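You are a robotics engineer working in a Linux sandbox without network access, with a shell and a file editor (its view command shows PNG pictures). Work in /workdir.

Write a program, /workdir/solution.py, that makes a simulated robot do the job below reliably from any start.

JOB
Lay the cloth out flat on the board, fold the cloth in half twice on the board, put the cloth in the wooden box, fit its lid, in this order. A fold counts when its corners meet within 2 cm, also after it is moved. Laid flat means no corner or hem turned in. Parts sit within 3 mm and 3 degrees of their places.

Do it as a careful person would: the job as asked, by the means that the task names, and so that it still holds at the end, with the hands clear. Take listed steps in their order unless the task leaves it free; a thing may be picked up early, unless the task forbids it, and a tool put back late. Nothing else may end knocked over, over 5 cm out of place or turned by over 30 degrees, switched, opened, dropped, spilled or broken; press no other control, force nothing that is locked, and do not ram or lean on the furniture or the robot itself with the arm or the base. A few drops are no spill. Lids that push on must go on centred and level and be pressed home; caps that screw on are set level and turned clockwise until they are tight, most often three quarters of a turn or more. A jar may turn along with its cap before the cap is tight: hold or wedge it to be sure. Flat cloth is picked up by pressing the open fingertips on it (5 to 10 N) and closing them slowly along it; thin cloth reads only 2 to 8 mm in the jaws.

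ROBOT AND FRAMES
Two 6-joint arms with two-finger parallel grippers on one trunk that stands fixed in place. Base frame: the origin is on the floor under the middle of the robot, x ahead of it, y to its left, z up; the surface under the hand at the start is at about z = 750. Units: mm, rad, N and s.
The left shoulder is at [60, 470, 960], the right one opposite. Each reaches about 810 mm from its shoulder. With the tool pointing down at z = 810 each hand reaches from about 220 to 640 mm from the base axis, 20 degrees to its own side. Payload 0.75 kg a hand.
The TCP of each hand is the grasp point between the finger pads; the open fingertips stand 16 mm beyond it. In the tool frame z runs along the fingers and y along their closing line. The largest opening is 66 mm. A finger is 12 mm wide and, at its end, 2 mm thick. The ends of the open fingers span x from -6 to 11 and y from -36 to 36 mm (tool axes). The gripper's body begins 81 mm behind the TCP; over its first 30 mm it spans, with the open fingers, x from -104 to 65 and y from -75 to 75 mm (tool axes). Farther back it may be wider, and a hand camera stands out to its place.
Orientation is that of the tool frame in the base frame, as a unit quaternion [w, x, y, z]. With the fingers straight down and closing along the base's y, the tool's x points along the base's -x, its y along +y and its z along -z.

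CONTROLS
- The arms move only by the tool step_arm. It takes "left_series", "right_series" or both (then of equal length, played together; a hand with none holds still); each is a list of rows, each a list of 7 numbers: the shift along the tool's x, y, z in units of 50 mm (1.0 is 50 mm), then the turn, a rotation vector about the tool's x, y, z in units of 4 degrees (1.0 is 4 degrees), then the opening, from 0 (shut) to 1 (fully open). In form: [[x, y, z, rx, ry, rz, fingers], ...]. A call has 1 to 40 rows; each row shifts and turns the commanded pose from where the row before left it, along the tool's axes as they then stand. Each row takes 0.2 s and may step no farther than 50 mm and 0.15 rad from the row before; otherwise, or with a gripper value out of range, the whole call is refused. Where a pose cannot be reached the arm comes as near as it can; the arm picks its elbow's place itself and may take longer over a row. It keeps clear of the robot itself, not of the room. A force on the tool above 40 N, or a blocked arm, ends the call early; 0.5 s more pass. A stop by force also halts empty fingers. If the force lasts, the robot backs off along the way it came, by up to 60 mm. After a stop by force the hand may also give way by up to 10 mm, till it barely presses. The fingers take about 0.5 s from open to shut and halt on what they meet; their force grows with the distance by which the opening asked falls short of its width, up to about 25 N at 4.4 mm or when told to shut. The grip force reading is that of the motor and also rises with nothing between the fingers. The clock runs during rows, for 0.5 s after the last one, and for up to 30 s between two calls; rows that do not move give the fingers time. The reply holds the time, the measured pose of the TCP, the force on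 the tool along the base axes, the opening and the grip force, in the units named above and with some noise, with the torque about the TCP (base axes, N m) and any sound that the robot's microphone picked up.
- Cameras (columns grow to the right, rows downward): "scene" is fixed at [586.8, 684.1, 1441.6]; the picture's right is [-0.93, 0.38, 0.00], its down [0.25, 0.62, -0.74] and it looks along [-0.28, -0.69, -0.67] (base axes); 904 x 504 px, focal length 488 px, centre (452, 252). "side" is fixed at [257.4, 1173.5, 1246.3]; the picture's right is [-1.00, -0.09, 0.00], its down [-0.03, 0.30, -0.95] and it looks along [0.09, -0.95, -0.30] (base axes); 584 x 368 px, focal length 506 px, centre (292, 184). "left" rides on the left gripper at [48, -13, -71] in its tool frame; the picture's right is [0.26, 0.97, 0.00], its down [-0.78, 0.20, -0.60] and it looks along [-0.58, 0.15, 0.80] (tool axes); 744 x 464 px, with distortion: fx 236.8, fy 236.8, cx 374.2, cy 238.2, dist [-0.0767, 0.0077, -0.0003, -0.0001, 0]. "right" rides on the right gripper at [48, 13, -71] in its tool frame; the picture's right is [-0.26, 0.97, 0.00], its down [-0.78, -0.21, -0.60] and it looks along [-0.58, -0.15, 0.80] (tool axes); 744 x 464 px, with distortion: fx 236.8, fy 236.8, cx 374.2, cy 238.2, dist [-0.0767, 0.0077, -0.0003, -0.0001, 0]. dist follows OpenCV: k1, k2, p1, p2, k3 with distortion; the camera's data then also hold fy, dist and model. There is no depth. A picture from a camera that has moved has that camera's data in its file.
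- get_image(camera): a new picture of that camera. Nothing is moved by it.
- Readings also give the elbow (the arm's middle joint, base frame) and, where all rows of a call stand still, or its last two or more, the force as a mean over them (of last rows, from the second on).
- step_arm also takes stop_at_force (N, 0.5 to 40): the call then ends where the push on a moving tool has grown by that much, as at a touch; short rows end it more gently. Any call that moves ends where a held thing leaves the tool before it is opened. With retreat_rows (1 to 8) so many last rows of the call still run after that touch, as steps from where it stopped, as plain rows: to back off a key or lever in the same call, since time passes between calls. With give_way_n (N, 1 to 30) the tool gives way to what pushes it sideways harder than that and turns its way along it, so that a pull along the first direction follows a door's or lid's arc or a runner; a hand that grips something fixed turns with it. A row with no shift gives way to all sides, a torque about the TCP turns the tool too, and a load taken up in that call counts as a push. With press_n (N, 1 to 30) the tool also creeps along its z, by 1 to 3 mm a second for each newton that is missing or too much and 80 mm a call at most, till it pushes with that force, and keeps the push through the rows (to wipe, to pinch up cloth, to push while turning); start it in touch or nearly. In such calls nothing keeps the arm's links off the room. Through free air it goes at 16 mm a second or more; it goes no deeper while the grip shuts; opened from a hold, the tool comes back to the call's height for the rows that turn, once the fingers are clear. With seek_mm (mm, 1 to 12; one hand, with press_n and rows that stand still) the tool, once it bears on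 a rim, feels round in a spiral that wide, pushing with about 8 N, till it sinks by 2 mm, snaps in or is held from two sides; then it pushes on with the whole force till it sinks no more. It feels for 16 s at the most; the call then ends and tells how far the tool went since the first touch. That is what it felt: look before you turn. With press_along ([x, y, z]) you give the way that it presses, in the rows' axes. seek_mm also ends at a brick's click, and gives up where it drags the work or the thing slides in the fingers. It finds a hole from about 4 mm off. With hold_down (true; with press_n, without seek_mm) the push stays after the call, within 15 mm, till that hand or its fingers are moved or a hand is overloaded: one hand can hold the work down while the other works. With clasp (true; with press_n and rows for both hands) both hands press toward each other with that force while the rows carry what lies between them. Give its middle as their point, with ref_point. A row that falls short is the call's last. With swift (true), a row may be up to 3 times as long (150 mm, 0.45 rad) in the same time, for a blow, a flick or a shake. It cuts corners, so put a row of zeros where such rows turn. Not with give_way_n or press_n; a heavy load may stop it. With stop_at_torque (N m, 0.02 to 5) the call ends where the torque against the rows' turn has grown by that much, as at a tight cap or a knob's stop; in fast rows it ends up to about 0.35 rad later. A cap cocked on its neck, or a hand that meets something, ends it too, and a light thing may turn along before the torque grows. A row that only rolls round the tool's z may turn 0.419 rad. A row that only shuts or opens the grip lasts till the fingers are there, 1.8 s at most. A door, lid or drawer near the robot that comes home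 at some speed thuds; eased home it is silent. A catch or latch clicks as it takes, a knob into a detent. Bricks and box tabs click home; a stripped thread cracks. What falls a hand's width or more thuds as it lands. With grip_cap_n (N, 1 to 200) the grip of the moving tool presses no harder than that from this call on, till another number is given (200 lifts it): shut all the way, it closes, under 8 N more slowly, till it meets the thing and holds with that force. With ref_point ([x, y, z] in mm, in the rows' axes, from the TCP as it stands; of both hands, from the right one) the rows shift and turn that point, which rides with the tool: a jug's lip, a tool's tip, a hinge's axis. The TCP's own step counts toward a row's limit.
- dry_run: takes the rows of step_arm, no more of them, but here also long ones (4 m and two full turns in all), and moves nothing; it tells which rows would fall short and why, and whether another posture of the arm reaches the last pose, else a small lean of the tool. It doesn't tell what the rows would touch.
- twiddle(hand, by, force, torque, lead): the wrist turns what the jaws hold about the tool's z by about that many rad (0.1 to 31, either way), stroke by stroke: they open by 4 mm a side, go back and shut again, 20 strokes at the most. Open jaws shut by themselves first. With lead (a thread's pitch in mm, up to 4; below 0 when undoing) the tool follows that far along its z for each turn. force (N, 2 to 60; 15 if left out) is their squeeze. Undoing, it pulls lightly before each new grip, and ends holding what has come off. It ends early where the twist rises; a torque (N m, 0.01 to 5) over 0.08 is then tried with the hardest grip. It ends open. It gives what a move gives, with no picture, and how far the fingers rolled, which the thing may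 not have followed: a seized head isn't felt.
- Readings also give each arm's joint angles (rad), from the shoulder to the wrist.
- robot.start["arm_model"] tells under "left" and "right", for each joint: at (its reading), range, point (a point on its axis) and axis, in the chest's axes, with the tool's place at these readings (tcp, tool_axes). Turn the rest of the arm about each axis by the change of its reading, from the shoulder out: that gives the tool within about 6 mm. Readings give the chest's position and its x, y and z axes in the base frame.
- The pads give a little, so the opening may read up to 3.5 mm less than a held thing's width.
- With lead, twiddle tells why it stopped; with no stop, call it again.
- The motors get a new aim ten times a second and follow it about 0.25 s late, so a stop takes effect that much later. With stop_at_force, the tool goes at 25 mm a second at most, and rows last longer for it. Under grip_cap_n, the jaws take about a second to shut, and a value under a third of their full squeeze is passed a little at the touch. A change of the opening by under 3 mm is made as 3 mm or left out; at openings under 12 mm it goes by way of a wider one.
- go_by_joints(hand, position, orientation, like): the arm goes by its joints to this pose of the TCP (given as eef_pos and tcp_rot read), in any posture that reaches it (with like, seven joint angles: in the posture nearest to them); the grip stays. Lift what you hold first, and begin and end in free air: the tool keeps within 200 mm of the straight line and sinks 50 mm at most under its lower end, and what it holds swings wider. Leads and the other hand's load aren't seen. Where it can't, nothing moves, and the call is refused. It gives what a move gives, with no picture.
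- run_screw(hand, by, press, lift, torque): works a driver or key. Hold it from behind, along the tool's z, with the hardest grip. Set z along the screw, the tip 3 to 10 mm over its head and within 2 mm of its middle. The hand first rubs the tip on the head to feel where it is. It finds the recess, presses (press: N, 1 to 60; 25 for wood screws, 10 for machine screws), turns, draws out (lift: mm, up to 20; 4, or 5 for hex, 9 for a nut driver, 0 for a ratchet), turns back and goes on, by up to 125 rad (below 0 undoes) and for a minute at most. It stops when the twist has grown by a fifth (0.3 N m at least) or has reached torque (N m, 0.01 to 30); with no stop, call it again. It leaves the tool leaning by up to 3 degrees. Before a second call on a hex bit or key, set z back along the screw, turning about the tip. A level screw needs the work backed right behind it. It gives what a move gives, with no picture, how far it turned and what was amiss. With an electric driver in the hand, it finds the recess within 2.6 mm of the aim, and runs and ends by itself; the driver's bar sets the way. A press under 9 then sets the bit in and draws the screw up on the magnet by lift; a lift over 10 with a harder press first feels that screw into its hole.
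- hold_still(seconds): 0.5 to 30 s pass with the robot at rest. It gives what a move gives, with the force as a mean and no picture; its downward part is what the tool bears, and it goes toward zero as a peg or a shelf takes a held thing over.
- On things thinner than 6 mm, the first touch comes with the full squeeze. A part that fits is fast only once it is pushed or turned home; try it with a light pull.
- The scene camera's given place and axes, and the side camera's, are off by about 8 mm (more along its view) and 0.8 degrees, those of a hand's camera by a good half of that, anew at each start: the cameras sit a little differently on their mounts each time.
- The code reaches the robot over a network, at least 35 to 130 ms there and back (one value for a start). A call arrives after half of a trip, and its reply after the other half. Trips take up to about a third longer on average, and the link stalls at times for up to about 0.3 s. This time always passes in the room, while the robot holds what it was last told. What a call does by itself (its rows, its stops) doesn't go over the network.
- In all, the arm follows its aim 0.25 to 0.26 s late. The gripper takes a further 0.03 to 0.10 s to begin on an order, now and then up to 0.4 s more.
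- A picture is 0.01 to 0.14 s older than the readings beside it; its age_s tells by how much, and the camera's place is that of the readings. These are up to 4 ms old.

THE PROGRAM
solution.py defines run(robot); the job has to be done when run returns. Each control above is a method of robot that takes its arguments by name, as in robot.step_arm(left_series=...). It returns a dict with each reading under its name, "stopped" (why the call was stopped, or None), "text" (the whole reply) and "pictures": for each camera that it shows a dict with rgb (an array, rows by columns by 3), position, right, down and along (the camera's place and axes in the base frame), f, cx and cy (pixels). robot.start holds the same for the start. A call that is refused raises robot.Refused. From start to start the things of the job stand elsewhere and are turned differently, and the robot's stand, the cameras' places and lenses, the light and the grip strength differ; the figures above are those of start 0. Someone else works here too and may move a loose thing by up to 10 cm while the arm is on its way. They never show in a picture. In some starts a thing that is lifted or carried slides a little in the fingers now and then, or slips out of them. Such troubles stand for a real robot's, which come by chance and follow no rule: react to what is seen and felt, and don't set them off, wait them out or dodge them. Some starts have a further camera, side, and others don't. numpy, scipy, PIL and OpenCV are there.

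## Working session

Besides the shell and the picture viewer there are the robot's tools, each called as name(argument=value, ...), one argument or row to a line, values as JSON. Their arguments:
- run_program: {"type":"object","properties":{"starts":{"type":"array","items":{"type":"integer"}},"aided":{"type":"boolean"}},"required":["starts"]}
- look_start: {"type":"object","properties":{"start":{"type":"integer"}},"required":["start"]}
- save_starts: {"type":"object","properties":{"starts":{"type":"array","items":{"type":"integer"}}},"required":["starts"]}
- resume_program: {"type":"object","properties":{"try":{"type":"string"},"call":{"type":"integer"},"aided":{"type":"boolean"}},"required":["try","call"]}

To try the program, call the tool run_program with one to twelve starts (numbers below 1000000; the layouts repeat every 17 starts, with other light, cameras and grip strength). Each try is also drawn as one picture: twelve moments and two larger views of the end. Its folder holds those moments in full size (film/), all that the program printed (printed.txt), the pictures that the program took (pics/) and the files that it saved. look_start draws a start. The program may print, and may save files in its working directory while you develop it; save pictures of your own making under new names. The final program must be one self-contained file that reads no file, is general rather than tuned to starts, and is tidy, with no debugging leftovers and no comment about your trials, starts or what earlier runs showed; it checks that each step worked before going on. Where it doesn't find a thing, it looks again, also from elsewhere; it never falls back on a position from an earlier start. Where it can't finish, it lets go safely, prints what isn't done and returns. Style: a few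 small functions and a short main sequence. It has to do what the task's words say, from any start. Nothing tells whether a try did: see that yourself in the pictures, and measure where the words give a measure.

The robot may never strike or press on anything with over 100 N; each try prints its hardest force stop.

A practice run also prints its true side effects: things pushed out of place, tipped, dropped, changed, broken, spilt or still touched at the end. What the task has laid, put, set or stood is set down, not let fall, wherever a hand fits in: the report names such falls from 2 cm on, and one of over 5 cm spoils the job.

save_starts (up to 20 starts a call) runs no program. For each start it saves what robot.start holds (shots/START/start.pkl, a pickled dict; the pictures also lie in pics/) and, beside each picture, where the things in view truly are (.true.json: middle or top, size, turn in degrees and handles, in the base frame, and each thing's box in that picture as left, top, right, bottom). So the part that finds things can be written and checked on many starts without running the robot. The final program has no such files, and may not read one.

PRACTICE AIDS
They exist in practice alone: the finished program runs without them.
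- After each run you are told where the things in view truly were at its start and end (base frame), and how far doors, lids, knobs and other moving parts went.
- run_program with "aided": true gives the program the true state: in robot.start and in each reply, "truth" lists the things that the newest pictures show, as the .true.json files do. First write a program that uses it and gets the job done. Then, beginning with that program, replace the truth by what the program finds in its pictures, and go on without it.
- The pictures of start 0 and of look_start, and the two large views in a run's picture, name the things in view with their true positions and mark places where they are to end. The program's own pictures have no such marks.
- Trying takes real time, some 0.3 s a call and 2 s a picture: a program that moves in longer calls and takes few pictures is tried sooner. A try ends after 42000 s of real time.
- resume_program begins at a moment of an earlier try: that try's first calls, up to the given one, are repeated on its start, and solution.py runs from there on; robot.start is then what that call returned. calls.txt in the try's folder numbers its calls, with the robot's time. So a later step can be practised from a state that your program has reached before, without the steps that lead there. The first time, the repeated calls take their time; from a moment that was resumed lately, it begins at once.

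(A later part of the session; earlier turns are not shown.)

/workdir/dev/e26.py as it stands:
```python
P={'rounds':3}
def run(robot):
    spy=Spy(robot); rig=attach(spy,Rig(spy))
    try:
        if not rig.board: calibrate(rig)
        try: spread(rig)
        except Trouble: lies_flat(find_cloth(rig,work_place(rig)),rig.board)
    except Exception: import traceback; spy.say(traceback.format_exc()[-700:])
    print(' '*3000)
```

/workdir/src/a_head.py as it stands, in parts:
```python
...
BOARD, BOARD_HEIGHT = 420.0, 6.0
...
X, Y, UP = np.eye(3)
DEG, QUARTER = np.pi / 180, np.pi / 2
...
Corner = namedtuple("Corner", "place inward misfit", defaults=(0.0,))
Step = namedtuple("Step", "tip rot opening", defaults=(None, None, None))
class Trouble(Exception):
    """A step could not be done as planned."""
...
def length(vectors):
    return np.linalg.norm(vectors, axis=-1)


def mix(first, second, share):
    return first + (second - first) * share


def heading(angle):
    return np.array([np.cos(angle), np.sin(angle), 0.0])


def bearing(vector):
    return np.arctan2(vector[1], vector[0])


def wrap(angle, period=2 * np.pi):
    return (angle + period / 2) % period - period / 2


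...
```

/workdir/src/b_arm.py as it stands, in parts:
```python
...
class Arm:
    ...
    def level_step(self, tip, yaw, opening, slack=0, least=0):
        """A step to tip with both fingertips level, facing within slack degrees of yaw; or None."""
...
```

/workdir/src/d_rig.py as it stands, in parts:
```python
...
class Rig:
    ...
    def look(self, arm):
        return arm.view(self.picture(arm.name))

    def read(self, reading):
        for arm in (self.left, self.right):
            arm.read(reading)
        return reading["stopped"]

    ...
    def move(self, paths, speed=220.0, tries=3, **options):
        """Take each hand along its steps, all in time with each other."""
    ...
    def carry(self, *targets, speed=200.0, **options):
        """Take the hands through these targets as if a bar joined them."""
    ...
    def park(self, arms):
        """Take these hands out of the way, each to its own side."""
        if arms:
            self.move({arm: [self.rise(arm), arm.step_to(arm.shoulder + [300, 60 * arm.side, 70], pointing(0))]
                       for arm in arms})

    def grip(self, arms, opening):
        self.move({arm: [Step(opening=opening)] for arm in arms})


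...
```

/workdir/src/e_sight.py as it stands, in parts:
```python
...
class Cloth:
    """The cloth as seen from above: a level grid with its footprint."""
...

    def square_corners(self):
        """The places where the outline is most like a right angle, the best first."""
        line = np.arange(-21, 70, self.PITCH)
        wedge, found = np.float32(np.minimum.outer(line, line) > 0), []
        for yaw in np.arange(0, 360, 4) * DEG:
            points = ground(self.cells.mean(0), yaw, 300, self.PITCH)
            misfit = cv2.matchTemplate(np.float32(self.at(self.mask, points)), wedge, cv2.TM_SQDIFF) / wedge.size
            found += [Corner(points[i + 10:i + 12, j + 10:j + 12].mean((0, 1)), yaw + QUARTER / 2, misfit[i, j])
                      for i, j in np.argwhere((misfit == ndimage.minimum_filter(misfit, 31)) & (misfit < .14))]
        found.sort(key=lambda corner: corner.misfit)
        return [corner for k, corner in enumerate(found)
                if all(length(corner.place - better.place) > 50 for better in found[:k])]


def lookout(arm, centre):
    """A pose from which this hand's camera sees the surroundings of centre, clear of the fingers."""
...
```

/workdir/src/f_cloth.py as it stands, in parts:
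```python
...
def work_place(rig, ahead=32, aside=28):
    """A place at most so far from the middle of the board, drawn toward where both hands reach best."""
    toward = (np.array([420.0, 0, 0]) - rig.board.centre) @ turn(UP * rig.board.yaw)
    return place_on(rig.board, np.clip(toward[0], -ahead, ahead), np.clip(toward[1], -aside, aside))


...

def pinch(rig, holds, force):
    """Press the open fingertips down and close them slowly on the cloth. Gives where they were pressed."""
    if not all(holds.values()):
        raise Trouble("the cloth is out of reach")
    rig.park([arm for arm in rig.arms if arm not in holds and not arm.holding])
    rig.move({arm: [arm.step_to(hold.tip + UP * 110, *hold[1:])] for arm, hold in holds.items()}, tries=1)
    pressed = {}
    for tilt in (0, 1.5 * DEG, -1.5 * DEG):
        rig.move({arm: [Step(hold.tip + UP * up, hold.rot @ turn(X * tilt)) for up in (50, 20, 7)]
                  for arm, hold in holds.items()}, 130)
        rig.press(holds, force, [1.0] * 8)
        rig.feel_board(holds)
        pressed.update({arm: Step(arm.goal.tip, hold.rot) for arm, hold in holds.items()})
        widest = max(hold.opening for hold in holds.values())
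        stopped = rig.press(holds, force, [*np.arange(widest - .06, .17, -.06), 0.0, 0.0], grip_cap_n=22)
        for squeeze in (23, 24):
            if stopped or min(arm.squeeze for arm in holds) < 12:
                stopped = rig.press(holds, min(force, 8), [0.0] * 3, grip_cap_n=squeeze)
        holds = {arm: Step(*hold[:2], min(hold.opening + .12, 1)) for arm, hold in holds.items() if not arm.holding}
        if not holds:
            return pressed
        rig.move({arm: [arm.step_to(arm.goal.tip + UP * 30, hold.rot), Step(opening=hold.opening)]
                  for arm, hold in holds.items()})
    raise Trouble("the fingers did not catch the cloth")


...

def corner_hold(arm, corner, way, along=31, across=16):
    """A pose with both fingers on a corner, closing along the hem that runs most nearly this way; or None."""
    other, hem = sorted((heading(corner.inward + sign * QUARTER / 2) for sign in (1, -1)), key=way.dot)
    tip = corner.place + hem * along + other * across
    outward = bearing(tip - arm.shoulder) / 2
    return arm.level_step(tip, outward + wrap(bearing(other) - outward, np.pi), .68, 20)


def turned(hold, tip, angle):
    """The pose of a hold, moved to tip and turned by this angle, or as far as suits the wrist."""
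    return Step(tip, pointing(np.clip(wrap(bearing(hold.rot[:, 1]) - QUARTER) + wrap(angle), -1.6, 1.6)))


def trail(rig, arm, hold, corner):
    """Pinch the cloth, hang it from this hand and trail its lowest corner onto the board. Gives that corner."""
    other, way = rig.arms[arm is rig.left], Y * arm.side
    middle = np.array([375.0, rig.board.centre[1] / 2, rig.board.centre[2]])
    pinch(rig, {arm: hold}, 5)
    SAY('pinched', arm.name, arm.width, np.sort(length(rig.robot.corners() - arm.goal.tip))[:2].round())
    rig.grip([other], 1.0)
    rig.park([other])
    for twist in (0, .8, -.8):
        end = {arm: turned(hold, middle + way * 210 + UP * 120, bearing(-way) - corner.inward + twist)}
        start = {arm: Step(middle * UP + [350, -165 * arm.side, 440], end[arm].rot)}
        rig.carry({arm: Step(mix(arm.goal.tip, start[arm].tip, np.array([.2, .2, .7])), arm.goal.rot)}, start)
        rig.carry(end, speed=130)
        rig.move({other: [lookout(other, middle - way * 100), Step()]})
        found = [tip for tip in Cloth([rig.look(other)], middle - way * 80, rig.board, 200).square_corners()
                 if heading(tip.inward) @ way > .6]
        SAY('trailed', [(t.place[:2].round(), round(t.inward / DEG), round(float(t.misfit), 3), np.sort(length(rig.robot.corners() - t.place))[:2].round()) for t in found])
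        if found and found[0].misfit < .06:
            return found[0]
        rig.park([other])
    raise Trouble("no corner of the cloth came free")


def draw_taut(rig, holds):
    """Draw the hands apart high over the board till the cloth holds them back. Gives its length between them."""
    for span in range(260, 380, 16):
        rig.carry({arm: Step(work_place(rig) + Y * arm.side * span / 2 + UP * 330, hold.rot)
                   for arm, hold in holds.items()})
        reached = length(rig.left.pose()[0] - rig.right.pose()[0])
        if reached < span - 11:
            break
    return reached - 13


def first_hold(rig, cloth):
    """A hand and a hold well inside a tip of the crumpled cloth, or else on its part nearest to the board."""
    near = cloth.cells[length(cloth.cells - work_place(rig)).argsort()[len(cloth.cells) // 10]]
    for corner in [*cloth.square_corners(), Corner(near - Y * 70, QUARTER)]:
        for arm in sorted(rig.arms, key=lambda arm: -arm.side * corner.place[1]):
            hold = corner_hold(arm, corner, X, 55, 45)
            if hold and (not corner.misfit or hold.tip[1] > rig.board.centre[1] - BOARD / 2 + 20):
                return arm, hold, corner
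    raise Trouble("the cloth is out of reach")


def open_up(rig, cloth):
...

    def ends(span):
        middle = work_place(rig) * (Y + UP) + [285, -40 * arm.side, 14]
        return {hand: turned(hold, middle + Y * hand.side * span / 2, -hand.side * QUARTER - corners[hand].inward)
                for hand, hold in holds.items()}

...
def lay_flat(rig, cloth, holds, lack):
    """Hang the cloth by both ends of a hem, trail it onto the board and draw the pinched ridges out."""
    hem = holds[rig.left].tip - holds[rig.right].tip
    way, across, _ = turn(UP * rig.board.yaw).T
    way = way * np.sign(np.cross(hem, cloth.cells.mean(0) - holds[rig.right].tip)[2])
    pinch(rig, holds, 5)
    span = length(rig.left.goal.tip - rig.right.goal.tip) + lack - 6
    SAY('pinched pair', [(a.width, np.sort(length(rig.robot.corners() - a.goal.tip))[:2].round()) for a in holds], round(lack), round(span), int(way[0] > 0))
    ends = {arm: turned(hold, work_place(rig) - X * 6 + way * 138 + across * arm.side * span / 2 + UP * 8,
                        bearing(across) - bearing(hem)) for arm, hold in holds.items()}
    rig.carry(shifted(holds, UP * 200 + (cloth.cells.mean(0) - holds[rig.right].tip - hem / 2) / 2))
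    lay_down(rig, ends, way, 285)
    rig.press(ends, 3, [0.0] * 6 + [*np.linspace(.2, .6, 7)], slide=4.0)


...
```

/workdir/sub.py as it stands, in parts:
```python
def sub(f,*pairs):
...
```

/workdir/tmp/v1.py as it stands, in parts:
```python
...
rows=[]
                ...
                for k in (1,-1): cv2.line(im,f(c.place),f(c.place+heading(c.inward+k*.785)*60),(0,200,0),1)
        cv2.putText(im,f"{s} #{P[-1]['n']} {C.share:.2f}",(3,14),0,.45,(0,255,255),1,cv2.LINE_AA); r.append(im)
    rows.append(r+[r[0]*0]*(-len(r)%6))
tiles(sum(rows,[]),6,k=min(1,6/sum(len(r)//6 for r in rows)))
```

```bash
cd /workdir && python3 - <<'E'
from sub import sub
sub('src/e_sight.py','    def square_corners(self):','''    def tip(self, toward):
        """The tip of the outline that comes nearest to a place."""
        place = self.cells[length(self.cells - toward).argmin()]
        return Corner(place, bearing(self.cells[length(self.cells - place) < 45].mean(0) - place))

    def square_corners(self):''')
sub('src/f_cloth.py','def pinch(rig, holds, force):','def pinch(rig, holds, force=7, slide=0.0):',"0.0, 0.0], grip_cap_n=22)","0.0, 0.0], slide, grip_cap_n=22)",
'def corner_hold(arm, corner, way, along=31, across=16):','''def tip_hold(arm, tip):
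    """A pose with the fingers astride a tip, or as nearly so as the arm reaches; or None."""
    place = tip.place + heading(tip.inward) * 21
    outward = bearing(place - arm.shoulder)
    facing = outward + wrap(tip.inward - outward, np.pi)
    return arm.level_step(place, facing, 1.0, 20) or arm.level_step(place, facing, .8, 90)


def corner_hold(arm, corner, way, across=17):''','hem * along','hem * 37','np.pi), .68, 20)','np.pi), .73, 20)',
'    pinch(rig, holds, 5)\n    span','    pinch(rig, holds, slide=-2.0)\n    span')
s=open('src/f_cloth.py').read()
a=s.index('def trail('); b=s.index('def draw_taut('); c=s.index('def first_hold('); d=s.index('    def ends(span):\n        middle = work_place(rig) * (Y')
s=s[:a]+'''def trail(rig, arm, hold, angle):
    """Hang the cloth from this hand and trail its lower end onto the board. Gives what the other hand sees."""
    other, way = rig.arms[arm is rig.left], Y * arm.side
    middle = np.array([375.0, rig.board.centre[1] / 2, rig.board.centre[2]])
    end = turned(hold, middle + way * 210 + UP * 110, angle)
    start = middle * UP + [350, -165 * arm.side, 445]
    rig.grip([other], 1.0)
    rig.park([other])
    rig.carry({arm: Step(mix(arm.goal.tip, start, np.array([.2, .2, .7])), arm.goal.rot)}, {arm: Step(start, end.rot)})
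    rig.carry({arm: end}, speed=130)
    rig.move({other: [lookout(other, middle - way * 100), Step()]})
    cloth = Cloth([rig.look(other)], middle - way * 120, rig.board, 200)
    if cloth.share < .01:
        raise Trouble("the cloth does not hang free")
    return cloth


'''+s[b:c]+'''def first_tip(rig, cloth):
    """A hand and the squarest tip of the crumpled cloth that it reaches, or else the one nearest to the board."""
    places = [corner.place for corner in cloth.square_corners() if corner.place[1] > rig.board.centre[1] - BOARD / 2]
    for tip in map(cloth.tip, [*places, cloth.cells.mean(0) + Y * 500, work_place(rig)]):
        for arm in sorted(rig.arms, key=lambda arm: -arm.side * tip.place[1]):
            if tip_hold(arm, tip):
                return arm, tip
    raise Trouble("the cloth is out of reach")


def opposite_corners(rig, cloth):
    """Pass the cloth from hand to hand by its lowest tip, till it hangs at full length and trails an open corner.

    Gives both corners by hand, the held one last, and the hold on that.
    """
    arm, tip = first_tip(rig, cloth)
    for count in range(5):
        other, way, hold = rig.arms[arm is rig.left], Y * arm.side, tip_hold(arm, tip)
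        pinch(rig, {arm: hold})
        SAY('pinched', arm.name, arm.width, np.sort(length(rig.robot.corners() - arm.goal.tip))[:2].round(), length(rig.robot.corners() - arm.goal.tip).argmin())
        for twist in (0, .8, 1.6, 2.4):
            cloth = trail(rig, arm, hold, wrap(bearing(-way) - tip.inward) + twist * arm.side)
            lowest = cloth.tip(arm.goal.tip - way * 2000)
            SAY('trailed', round((arm.goal.tip - lowest.place) @ way), np.sort(length(rig.robot.corners() - lowest.place))[:2].round(), [(round(t.inward / DEG), round(float(t.misfit), 3), round(length(t.place - lowest.place))) for t in cloth.square_corners()])
            if not count or (arm.goal.tip - lowest.place) @ way < 280:
                break
            for corner in cloth.square_corners():
                if corner.misfit < .055 and length(corner.place - lowest.place) < 25 and heading(corner.inward) @ way > .8:
                    return {other: corner, arm: tip}, hold
        arm, tip = other, lowest
    raise Trouble("no corner of the cloth comes free")


def open_up(rig, cloth):
    """Lay the crumpled cloth down in one fold, from a corner to the hem beside the opposite one.

    That leaves both ends of a hem uncovered.
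    """
    corners, hold = opposite_corners(rig, cloth)
    arm, holder = corners
    holds = {arm: corner_hold(arm, corners[arm], X, 100), holder: hold}
    pinch(rig, {arm: holds[arm]})
    SAY('pinched hem', arm.name, arm.width, np.sort(length(rig.robot.corners() - arm.goal.tip))[:2].round())

'''+s[d:]
s=s.replace("- QUARTER) + wrap(angle), -1.6, 1.6)","- QUARTER) + angle, -1.6, 1.6)").replace("span / 2, -hand.side * QUARTER - corners[hand].inward)","span / 2, wrap(-hand.side * QUARTER - corners[hand].inward))").replace("for span in range(260, 380, 16)","for span in range(270, 400, 16)")
open('src/f_cloth.py','w').write(s)
E
./mk.py dev/e26.py
sed -i "s/k=min(1,6\/sum(len(r)\/\/6 for r in rows)))/k=min(1,6\/sum(len(r)\/\/6 for r in rows)))/" tmp/v1.py
```

```text
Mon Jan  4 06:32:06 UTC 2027
```

run_program(
  starts=[1,2,3,8,12,15],
  aided=true,
)

```text
start 1: the program ran to its end; ended at 452 s after 165 calls; force stops 1, the hardest at 40 N; side effects: none; picture: runs/066_start1/film.png
truly, at the start (base frame, mm): cloth middle [465.0, 190.0, 755.0], its own corners [[426.0, 253.0, 739.0], [370.0, 185.0, 748.0], [577.0, 173.0, 739.0], [466.0, 266.0, 740.0]], 26% lying open; board top [434.0, -149.0, 744.0], turned -91.0 degrees; cloth box top [337.0, -497.0, 744.0], turned -91.0 degrees; wooden lid middle [604.0, -496.0, 760.0], turned 99.0 degrees; wooden box middle [337.0, -497.0, 760.0], turned -91.0 degrees
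truly, at the end (base frame, mm): cloth middle [321.0, -151.0, 750.0], its own corners [[350.0, -38.0, 745.0], [299.0, -277.0, 745.0], [474.0, -264.0, 745.0], [361.0, -7.0, 746.0]], 59% lying open; board top [434.0, -149.0, 744.0], turned -91.0 degrees; cloth box top [337.0, -497.0, 744.0], turned -91.0 degrees; wooden lid middle [604.0, -496.0, 760.0], turned 99.0 degrees; wooden box middle [337.0, -497.0, 760.0], turned -91.0 degrees

start 2: the program ran to its end; ended at 381 s after 146 calls; force stops 0; side effects: none; picture: runs/066_start2/film.png
truly, at the start (base frame, mm): cloth middle [427.0, 351.0, 755.0], its own corners [[405.0, 417.0, 734.0], [342.0, 364.0, 741.0], [535.0, 308.0, 734.0], [442.0, 409.0, 734.0]], 22% lying open; board top [421.0, -32.0, 739.0], turned -91.0 degrees; cloth box top [324.0, -381.0, 739.0], turned -91.0 degrees; wooden lid middle [600.0, -383.0, 755.0], turned -117.0 degrees; wooden box middle [324.0, -381.0, 755.0], turned -91.0 degrees
truly, at the end (base frame, mm): cloth middle [329.0, -19.0, 747.0], its own corners [[495.0, -27.0, 750.0], [287.0, -179.0, 740.0], [339.0, -45.0, 740.0], [344.0, 161.0, 748.0]], 54% lying open; board top [421.0, -32.0, 739.0], turned -91.0 degrees; cloth box top [324.0, -381.0, 739.0], turned -91.0 degrees; wooden lid middle [600.0, -383.0, 755.0], turned -117.0 degrees; wooden box middle [324.0, -381.0, 755.0], turned -91.0 degrees

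start 3: the program ran to its end; ended at 574 s after 205 calls; force stops 0; side effects: none; picture: runs/066_start3/film.png
truly, at the start (base frame, mm): cloth middle [487.0, 199.0, 766.0], its own corners [[453.0, 255.0, 745.0], [396.0, 208.0, 755.0], [607.0, 171.0, 745.0], [484.0, 267.0, 747.0]], 25% lying open; board top [454.0, -141.0, 750.0], turned -91.0 degrees; cloth box top [360.0, -490.0, 750.0], turned -91.0 degrees; wooden lid middle [607.0, -522.0, 766.0], turned 91.0 degrees; wooden box middle [360.0, -490.0, 767.0], turned -91.0 degrees
truly, at the end (base frame, mm): cloth middle [418.0, -84.0, 774.0], its own corners [[450.0, -22.0, 751.0], [450.0, -97.0, 783.0], [336.0, -181.0, 761.0], [398.0, -94.0, 765.0]], 17% lying open; board top [454.0, -141.0, 750.0], turned -91.0 degrees; cloth box top [360.0, -490.0, 750.0], turned -91.0 degrees; wooden lid middle [607.0, -522.0, 766.0], turned 91.0 degrees; wooden box middle [360.0, -490.0, 767.0], turned -91.0 degrees

start 8: the program ran to its end; ended at 382 s after 146 calls; force stops 0; side effects: none; picture: runs/066_start8/film.png
truly, at the start (base frame, mm): cloth middle [284.0, 316.0, 748.0], its own corners [[249.0, 375.0, 731.0], [190.0, 322.0, 741.0], [388.0, 297.0, 731.0], [300.0, 395.0, 731.0]], 23% lying open; board top [380.0, -14.0, 736.0], turned -86.0 degrees; cloth box top [314.0, -369.0, 736.0], turned -86.0 degrees; wooden lid middle [559.0, -381.0, 752.0], turned 7.0 degrees; wooden box middle [314.0, -369.0, 753.0], turned -86.0 degrees
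truly, at the end (base frame, mm): cloth middle [359.0, -7.0, 743.0], its own corners [[266.0, -170.0, 740.0], [503.0, -63.0, 737.0], [463.0, 15.0, 739.0], [295.0, 98.0, 753.0]], 61% lying open; board top [380.0, -14.0, 736.0], turned -86.0 degrees; cloth box top [314.0, -369.0, 736.0], turned -86.0 degrees; wooden lid middle [559.0, -381.0, 752.0], turned 7.0 degrees; wooden box middle [314.0, -369.0, 753.0], turned -86.0 degrees

start 12: the program ran to its end; ended at 785 s after 280 calls; force stops 0; side effects: none; picture: runs/066_start12/film.png
truly, at the start (base frame, mm): cloth middle [323.0, 285.0, 763.0], its own corners [[262.0, 338.0, 743.0], [244.0, 256.0, 755.0], [429.0, 312.0, 743.0], [314.0, 359.0, 743.0]], 22% lying open; board top [395.0, -81.0, 748.0], turned -85.0 degrees; cloth box top [337.0, -438.0, 748.0], turned -85.0 degrees; wooden lid middle [592.0, -428.0, 764.0], turned 179.0 degrees; wooden box middle [337.0, -438.0, 765.0], turned -85.0 degrees
truly, at the end (base frame, mm): cloth middle [425.0, -95.0, 762.0], its own corners [[431.0, 16.0, 760.0], [397.0, -170.0, 755.0], [426.0, -50.0, 756.0], [413.0, -169.0, 778.0]], 23% lying open; board top [395.0, -81.0, 748.0], turned -85.0 degrees; cloth box top [337.0, -438.0, 748.0], turned -85.0 degrees; wooden lid middle [592.0, -428.0, 764.0], turned 179.0 degrees; wooden box middle [337.0, -438.0, 765.0], turned -85.0 degrees

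start 15: the program ran to its end; ended at 258 s after 104 calls; force stops 0; side effects: none; picture: runs/066_start15/film.png
truly, at the start (base frame, mm): cloth middle [402.0, 184.0, 750.0], its own corners [[368.0, 258.0, 733.0], [312.0, 191.0, 742.0], [514.0, 163.0, 733.0], [408.0, 263.0, 734.0]], 25% lying open; board top [374.0, -134.0, 738.0], turned -94.0 degrees; cloth box top [258.0, -473.0, 738.0], turned -94.0 degrees; wooden lid middle [501.0, -542.0, 754.0], turned -176.0 degrees; wooden box middle [258.0, -473.0, 755.0], turned -94.0 degrees
truly, at the end (base frame, mm): cloth middle [435.0, -125.0, 745.0], its own corners [[286.0, 27.0, 739.0], [325.0, -242.0, 746.0], [514.0, -241.0, 748.0], [524.0, 10.0, 740.0]], 78% lying open; board top [374.0, -134.0, 738.0], turned -94.0 degrees; cloth box top [258.0, -473.0, 738.0], turned -94.0 degrees; wooden lid middle [501.0, -542.0, 754.0], turned -176.0 degrees; wooden box middle [258.0, -473.0, 755.0], turned -94.0 degrees
```

```bash
cd /workdir && ./pq 066 . 120; python3 - <<'E'
s=open('/workdir/tmp/v1.py').read()
s=s[:s.index('    rows.append(')]+"    rows+=r\nn=6 if len(rows)<=12 else 8 if len(rows)<=32 else 10\ntiles(rows,n,k=6/n)\n"
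open('/workdir/tmp/v1.py','w').write(s.replace("(3,14),0,.45,(0,255,255),1","(3,20),0,.7,(0,255,255),2"))
E
python3 tmp/v1.py 066
```

```text
== 1
#21 flat? 0.24 [129. 224. 78. 210.] 29.1 430 [0.016, 0.06, 0.06, 0.091, 0.093]
#26 pinched left 1.8 [35. 168.] 2
#33 trailed 188 [23. 74.] []
#37 pinched right 3.7 [41. 68.] 1
#44 trailed 242 [23. 24.] [(245, 0.048, 10), (389, 0.07, 129), (137, 0.088, 118)]
#48 pinched left 4.6 [13. 23.] 3
#55 trailed 190 [39. 146.] [(153, 0.097, 47), (241, 0.099, 81)]
#57 TROUBLE [4.5, 65.9]
stopped in row 8 (right hand): the force on the tool passed its limit at 40 N (the readings are from after the stop) (ha
#64 flat? 0.23 [166. 184. 86. 175.] 19.6 172 [0.01, 0.042, 0.05]
#74 pinched left 2.6 [34. 72.] 0
#81 trailed 194 [64. 174.] [(381, 0.106, 45), (301, 0.114, 81), (93, 0.128, 109)]
#85 pinched right 4.6 [77. 151.] 2
#92 trailed 214 [4. 145.] []
#96 pinched left 1.9 [20. 124.] 0
#103 trailed 288 [67. 185.] [(233, 0.026, 169), (317, 0.043, 178), (89, 0.053, 12)]
#107 pinched hem right 2.2 [59. 89.]
#112 span 287
#118 flat? 0.35 [363. 25. 359. 22.] 2.2 198 [0.065, 0.08, 0.11, 0.121, 0.122]
#123 pinched right 4.2 [52. 121.] 1
#130 trailed 236 [15. 177.] [(133, 0.013, 120), (45, 0.028, 107), (241, 0.04, 43), (313, 0.053, 21)]
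#134 pinched left 2.2 [23. 173.] 3
#141 trailed 252 [32. 141.] [(73, 0.04, 8), (113, 0.05, 92), (317, 0.056, 132), (225, 0.061, 180)]
#145 pinched right 8.3 [5. 109.] 1
#152 trailed 284 [12. 101.] [(45, 0.01, 193), (249, 0.026, 13), (137, 0.034, 164)]
#156 pinched hem left 1.9 [32. 97.]
#159 span 256
#165 flat? 0.59 [299. 184. 271. 221.] 26.3 216 [0.012, 0.021, 0.027, 0.065, 0.126]
== 2
#21 flat? 0.18 [90. 201. 78. 198.] 34.5 465 [0.047, 0.061, 0.069, 0.101, 0.107]
#27 pinched left 2.7 [5. 53.] 0
#35 trailed 204 [51. 96.] []
#39 pinched right 2.7 [19. 59.] 2
#46 trailed 306 [21. 146.] [(49, 0.014, 183), (281, 0.03, 5), (133, 0.039, 201), (197, 0.049, 156), (349, 0.065, 107)]
#50 pinched hem left 3.8 [45. 106.]
#53 span 256
#59 flat? 0.42 [257. 78. 295. 201.] 12.1 182 [0.006, 0.047, 0.057, 0.072, 0.112]
#63 pinched pair [(2.7, ([93., 136.])), (2.3, ([28., 181.]))] 18 205 0
#74 flat? 0.48 [278. 127. 303. 233.] 23.2 230 [0.006, 0.066, 0.09, 0.105, 0.139]
#79 pinched right 2.3 [26. 142.] 1
#86 trailed 344 [48. 182.] [(45, 0.022, 224), (137, 0.027, 228), (325, 0.057, 45), (245, 0.082, 23), (197, 0.083, 119)]
#90 pinched left 7.6 [21. 159.] 3
#97 trailed 268 [17. 94.] [(229, 0.018, 147), (145, 0.025, 65), (317, 0.05, 168), (49, 0.078, 63)]
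#101 pinched right 4.2 [11. 78.] 1
#108 trailed 264 [35. 81.] [(49, 0.013, 136), (317, 0.032, 27), (137, 0.048, 168), (225, 0.06, 85)]
#112 pinched left 4.2 [8. 54.] 3
#119 trailed 272 [16. 98.] [(313, 0.031, 172), (101, 0.033, 8), (217, 0.038, 151)]
#124 pinched right 11.4 [9. 76.] 1
#131 trailed 306 [13. 125.] [(133, 0.02, 196), (277, 0.021, 13), (49, 0.026, 199), (209, 0.101, 89)]
#135 pinched hem left 1.9 [41. 98.]
#140 span 291
#146 flat? 0.53 [251. 166. 274. 293.] 30.7 204 [0.034, 0.054, 0.082, 0.109, 0.124]
== 3
#21 flat? 0.2 [102. 175. 66. 215.] 10.1 428 [0.039, 0.067, 0.089, 0.091, 0.095]
#28 pinched left 6.3 [10. 174.] 2
#35 trailed 184 [7. 10.] []
#39 pinched right 6.5 [18. 20.] 1
#46 trailed 258 [88. 115.] [(137, 0.014, 138), (297, 0.037, 38), (49, 0.06, 142), (229, 0.068, 48)]
#52 pinched left 4.9 [70. 89.] 3
#59 trailed 222 [3. 133.] []
#63 pinched right 2.5 [22. 115.] 0
#70 trailed 342 [27. 116.] [(133, 0.012, 215), (233, 0.022, 33), (49, 0.028, 224), (317, 0.028, 35), (349, 0.098, 164), 
#76 trailed 342 [38. 92.] [(133, 0.007, 217), (45, 0.023, 227), (317, 0.061, 27), (225, 0.061, 46), (333, 0.117, 139)]
#82 trailed 338 [26. 123.] [(133, 0.008, 213), (401, 0.016, 222), (333, 0.097, 154)]
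#88 trailed 334 [10. 122.] [(137, 0.012, 218), (53, 0.027, 214), (285, 0.031, 4), (185, 0.033, 150)]
#92 pinched hem left 2.1 [21. 54.]
#100 span 339
#109 flat? 0.49 [445. 88. 423. 230.] 29.6 232 [0.027, 0.043, 0.121]
#116 pinched right 4.9 [27. 144.] 3
#123 trailed 362 [8. 180.] [(133, 0.009, 259), (281, 0.011, 4), (45, 0.013, 246), (201, 0.087, 169)]
#129 pinched left 6.5 [10. 159.] 1
#136 trailed 298 [20. 159.] [(225, 0.017, 219), (45, 0.047, 14), (317, 0.074, 171), (113, 0.1, 84), (165, 0.108, 175)]
#142 trailed 230 [12. 104.] [(169, 0.019, 66), (89, 0.057, 14), (237, 0.058, 110), (317, 0.092, 115)]
#148 pinched right 8 [29. 73.] 3
#155 trailed 220 [8. 90.] [(45, 0.093, 96), (257, 0.136, 4)]
#161 pinched left 6.5 [10. 86.] 2
#168 trailed 246 [80. 118.] [(381, 0.051, 63), (297, 0.069, 127), (221, 0.069, 133)]
#174 pinched right 8.7 [56. 104.] 0
#181 trailed 230 [10. 153.] [(45, 0.029, 100), (321, 0.107, 32)]
#181 TROUBLE [65.9, 8]
no corner of the cloth comes free
#187 flat? 0.15 [100. 201. 21. 185.] 25.2 142 [0.034, 0.069, 0.091]
#192 pinched right 8.2 [48. 49.] 1
#199 TROUBLE [65.9, 5.7]
the cloth does not hang free
#205 flat? 0.14 [183. 100. 161. 58.] 16.9 128 [0.051, 0.096, 0.099, 0.121]
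== 8
#21 flat? 0.21 [119. 214. 72. 190.] 16.5 423 [0.019, 0.074, 0.077, 0.081, 0.083]
#26 pinched left 2.9 [20. 144.] 2
#33 trailed 316 [10. 239.] [(225, 0.057, 245), (309, 0.062, 188), (397, 0.084, 15), (141, 0.113, 144)]
#37 pinched right 2.2 [39. 213.] 0
#44 trailed 340 [7. 228.] [(49, 0.016, 211), (129, 0.079, 251), (205, 0.091, 122), (209, 0.092, 209), (269, 0.106, 35)]
#50 trailed 362 [4. 244.] [(45, 0.004, 233), (133, 0.076, 239), (193, 0.138, 128)]
#56 trailed 326 [6. 200.] [(45, 0.033, 214), (133, 0.041, 197), (345, 0.093, 147), (217, 0.111, 50)]
#62 trailed 266 [29. 105.] [(49, 0.023, 141), (257, 0.062, 6), (349, 0.081, 77), (133, 0.131, 160)]
#66 pinched left 2.4 [11. 93.] 2
#73 trailed 268 [54. 145.] [(133, 0.038, 60), (221, 0.042, 156), (305, 0.049, 147), (65, 0.061, 22), (361, 0.089, 100)]
#77 pinched right 3.4 [39. 119.] 0
#84 trailed 278 [11. 238.] [(45, 0.015, 148), (137, 0.03, 161), (301, 0.084, 12)]
#88 pinched left 2.2 [21. 214.] 2
#95 trailed 312 [46. 140.] [(317, 0.006, 210), (113, 0.033, 7), (209, 0.046, 175), (397, 0.086, 107)]
#99 pinched hem right 2.4 [54. 81.]
#105 span 302
#111 flat? 0.63 [266. 282. 294. 186.] 25.5 199 [0.039, 0.051, 0.075, 0.102]
#115 pinched pair [(2.4, ([7., 174.])), (1.9, ([31., 76.]))] 37 201 1
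#126 flat? 0.94 [280. 307. 311. 309.] 7.1 190 [0.009, 0.01, 0.01, 0.083, 0.116]
#135 pinched pair [(2.4, ([31., 265.])), (2.4, ([36., 227.]))] 8 236 0
#146 flat? 0.61 [205. 241. 247. 287.] 18.2 149 [0.043, 0.046, 0.047, 0.071]
== 12
#21 flat? 0.19 [105. 204. 70. 200.] 22 418 [0.025, 0.082, 0.097, 0.114, 0.14]
#27 pinched left 1.9 [15. 134.] 2
#34 trailed 260 [30. 130.] [(313, 0.01, 143), (141, 0.023, 43), (57, 0.029, 33), (225, 0.131, 133)]
#38 pinched right 3.7 [23. 111.] 0
#45 trailed 252 [5. 168.] [(45, 0.022, 125), (133, 0.029, 154), (205, 0.035, 115), (309, 0.055, 23)]
#49 pinched left 3.4 [24. 144.] 2
#56 trailed 234 [4. 77.] [(97, 0.068, 7), (317, 0.093, 131), (221, 0.095, 97)]
#60 pinched right 4.7 [19. 47.] 0
#67 trailed 264 [5. 176.] [(45, 0.013, 136), (205, 0.018, 146), (133, 0.037, 182), (305, 0.057, 11), (265, 0.122, 71)]
#71 pinched left 3.7 [23. 152.] 2
#78 trailed 242 [63. 115.] [(225, 0.004, 113), (129, 0.016, 12), (317, 0.02, 158)]
#78 TROUBLE [3.7, 66]
no corner of the cloth comes free
#84 flat? 0.2 [133. 146. 151. 141.] 21.6 179 [0.015, 0.049, 0.06, 0.068]
#89 pinched left 2.8 [66. 92.] 3
#96 trailed 226 [20. 42.] [(325, 0.055, 107), (229, 0.071, 121), (161, 0.078, 92), (81, 0.102, 5)]
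#100 pinched right 3.4 [12. 13.] 3
#107 trailed 280 [21. 125.] [(45, 0.021, 162), (137, 0.04, 157), (249, 0.072, 17)]
#113 trailed 228 [47. 87.] [(293, 0.022, 7), (401, 0.027, 98), (209, 0.072, 161), (121, 0.072, 177)]
#117 pinched left 2.5 [9. 58.] 0
#124 trailed 274 [8. 185.] [(321, 0.041, 164), (233, 0.042, 148), (93, 0.085, 1)]
#128 pinched right 3.4 [29. 159.] 2
#135 trailed 278 [21. 72.] [(137, 0.008, 146), (357, 0.042, 161), (237, 0.053, 5)]
#140 pinched left 8.4 [41. 60.] 0
#147 trailed 306 [3. 167.] [(57, 0.017, 2), (221, 0.02, 199), (321, 0.079, 178)]
#169 TROUBLE [3.1, 66]
the fingers did not catch the cloth
#175 flat? 0.22 [214. 105. 214. 107.] 32.7 154 [0.012, 0.026, 0.041, 0.047, 0.069]
#180 pinched right 1.6 [26. 132.] 2
#187 trailed 376 [8. 193.] [(45, 0.011, 248), (141, 0.027, 250), (273, 0.081, 2), (345, 0.098, 89)]
#192 pinched left 3.1 [21. 171.] 0
#199 trailed 258 [15. 128.] [(225, 0.008, 136), (121, 0.041, 35)]
#203 pinched right 2.5 [40. 101.] 2
#210 trailed 314 [21. 197.] [(133, 0.008, 187), (45, 0.017, 205), (257, 0.056, 1), (321, 0.116, 93), (345, 0.122, 148)]
#216 trailed 286 [16. 161.] [(45, 0.016, 183), (133, 0.028, 157), (333, 0.057, 131), (229, 0.104, 22)]
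#222 trailed 242 [20. 84.] [(137, 0.031, 117), (241, 0.042, 19), (401, 0.043, 130)]
#226 pinched left 3.4 [25. 55.] 0
#233 trailed 300 [10. 161.] [(313, 0.008, 188), (385, 0.066, 112), (225, 0.099, 177), (109, 0.118, 41)]
#239 trailed 302 [19. 183.] [(317, 0.011, 190), (225, 0.034, 172), (397, 0.08, 86), (157, 0.136, 20)]
#245 trailed 278 [26. 155.] [(225, 0.013, 148), (317, 0.022, 171), (129, 0.082, 16)]
#249 pinched right 3.4 [7. 135.] 2
#256 trailed 324 [9. 189.] [(45, 0.003, 210), (133, 0.022, 196), (341, 0.113, 124), (277, 0.116, 53)]
#262 trailed 318 [13. 193.] [(49, 0.021, 201), (133, 0.021, 196), (345, 0.073, 148), (245, 0.139, 43)]
#268 trailed 292 [18. 188.] [(45, 0.018, 192), (137, 0.041, 162), (269, 0.132, 50)]
#274 trailed 266 [25. 186.] [(153, 0.074, 128), (401, 0.093, 160)]
#274 TROUBLE [65.7, 3.1]
no corner of the cloth comes free
#280 flat? 0.2 [148. 133. 138. 151.] 20.7 116 [0.03, 0.07, 0.077, 0.091]
== 15
#21 flat? 0.22 [225. 68. 210. 123.] 30.1 409 [0.028, 0.088, 0.089, 0.093, 0.127]
#26 pinched left 3.4 [13. 178.] 2
#33 trailed 296 [9. 160.] [(221, 0.015, 173), (317, 0.036, 176), (77, 0.037, 1)]
#37 pinched right 1.9 [4. 136.] 0
#44 trailed 366 [8. 120.] [(53, 0.025, 255), (129, 0.026, 250), (345, 0.051, 170), (277, 0.083, 10)]
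#50 trailed 364 [9. 163.] [(45, 0.015, 260), (129, 0.031, 247), (281, 0.085, 9), (333, 0.095, 161)]
#56 trailed 362 [16. 184.] [(49, 0.013, 284), (129, 0.028, 234), (245, 0.034, 9), (337, 0.075, 215)]
#60 pinched hem left 2.6 [78. 94.]
#68 span 337
#74 flat? 0.61 [277. 176. 299. 270.] 16.5 227 [0.047, 0.057, 0.068, 0.069]
#78 pinched pair [(3.1, ([18., 83.])), (2.4, ([9., 121.]))] 33 200 1
#89 flat? 0.84 [259. 303. 297. 309.] 22.7 192 [0.005, 0.028, 0.035, 0.072, 0.14]
#93 pinched pair [(2.6, ([28., 219.])), (4.2, ([15., 211.]))] 15 222 1
#104 flat? 0.78 [272. 287. 290. 264.] 12.7 192 [0.007, 0.038, 0.038, 0.057]
```

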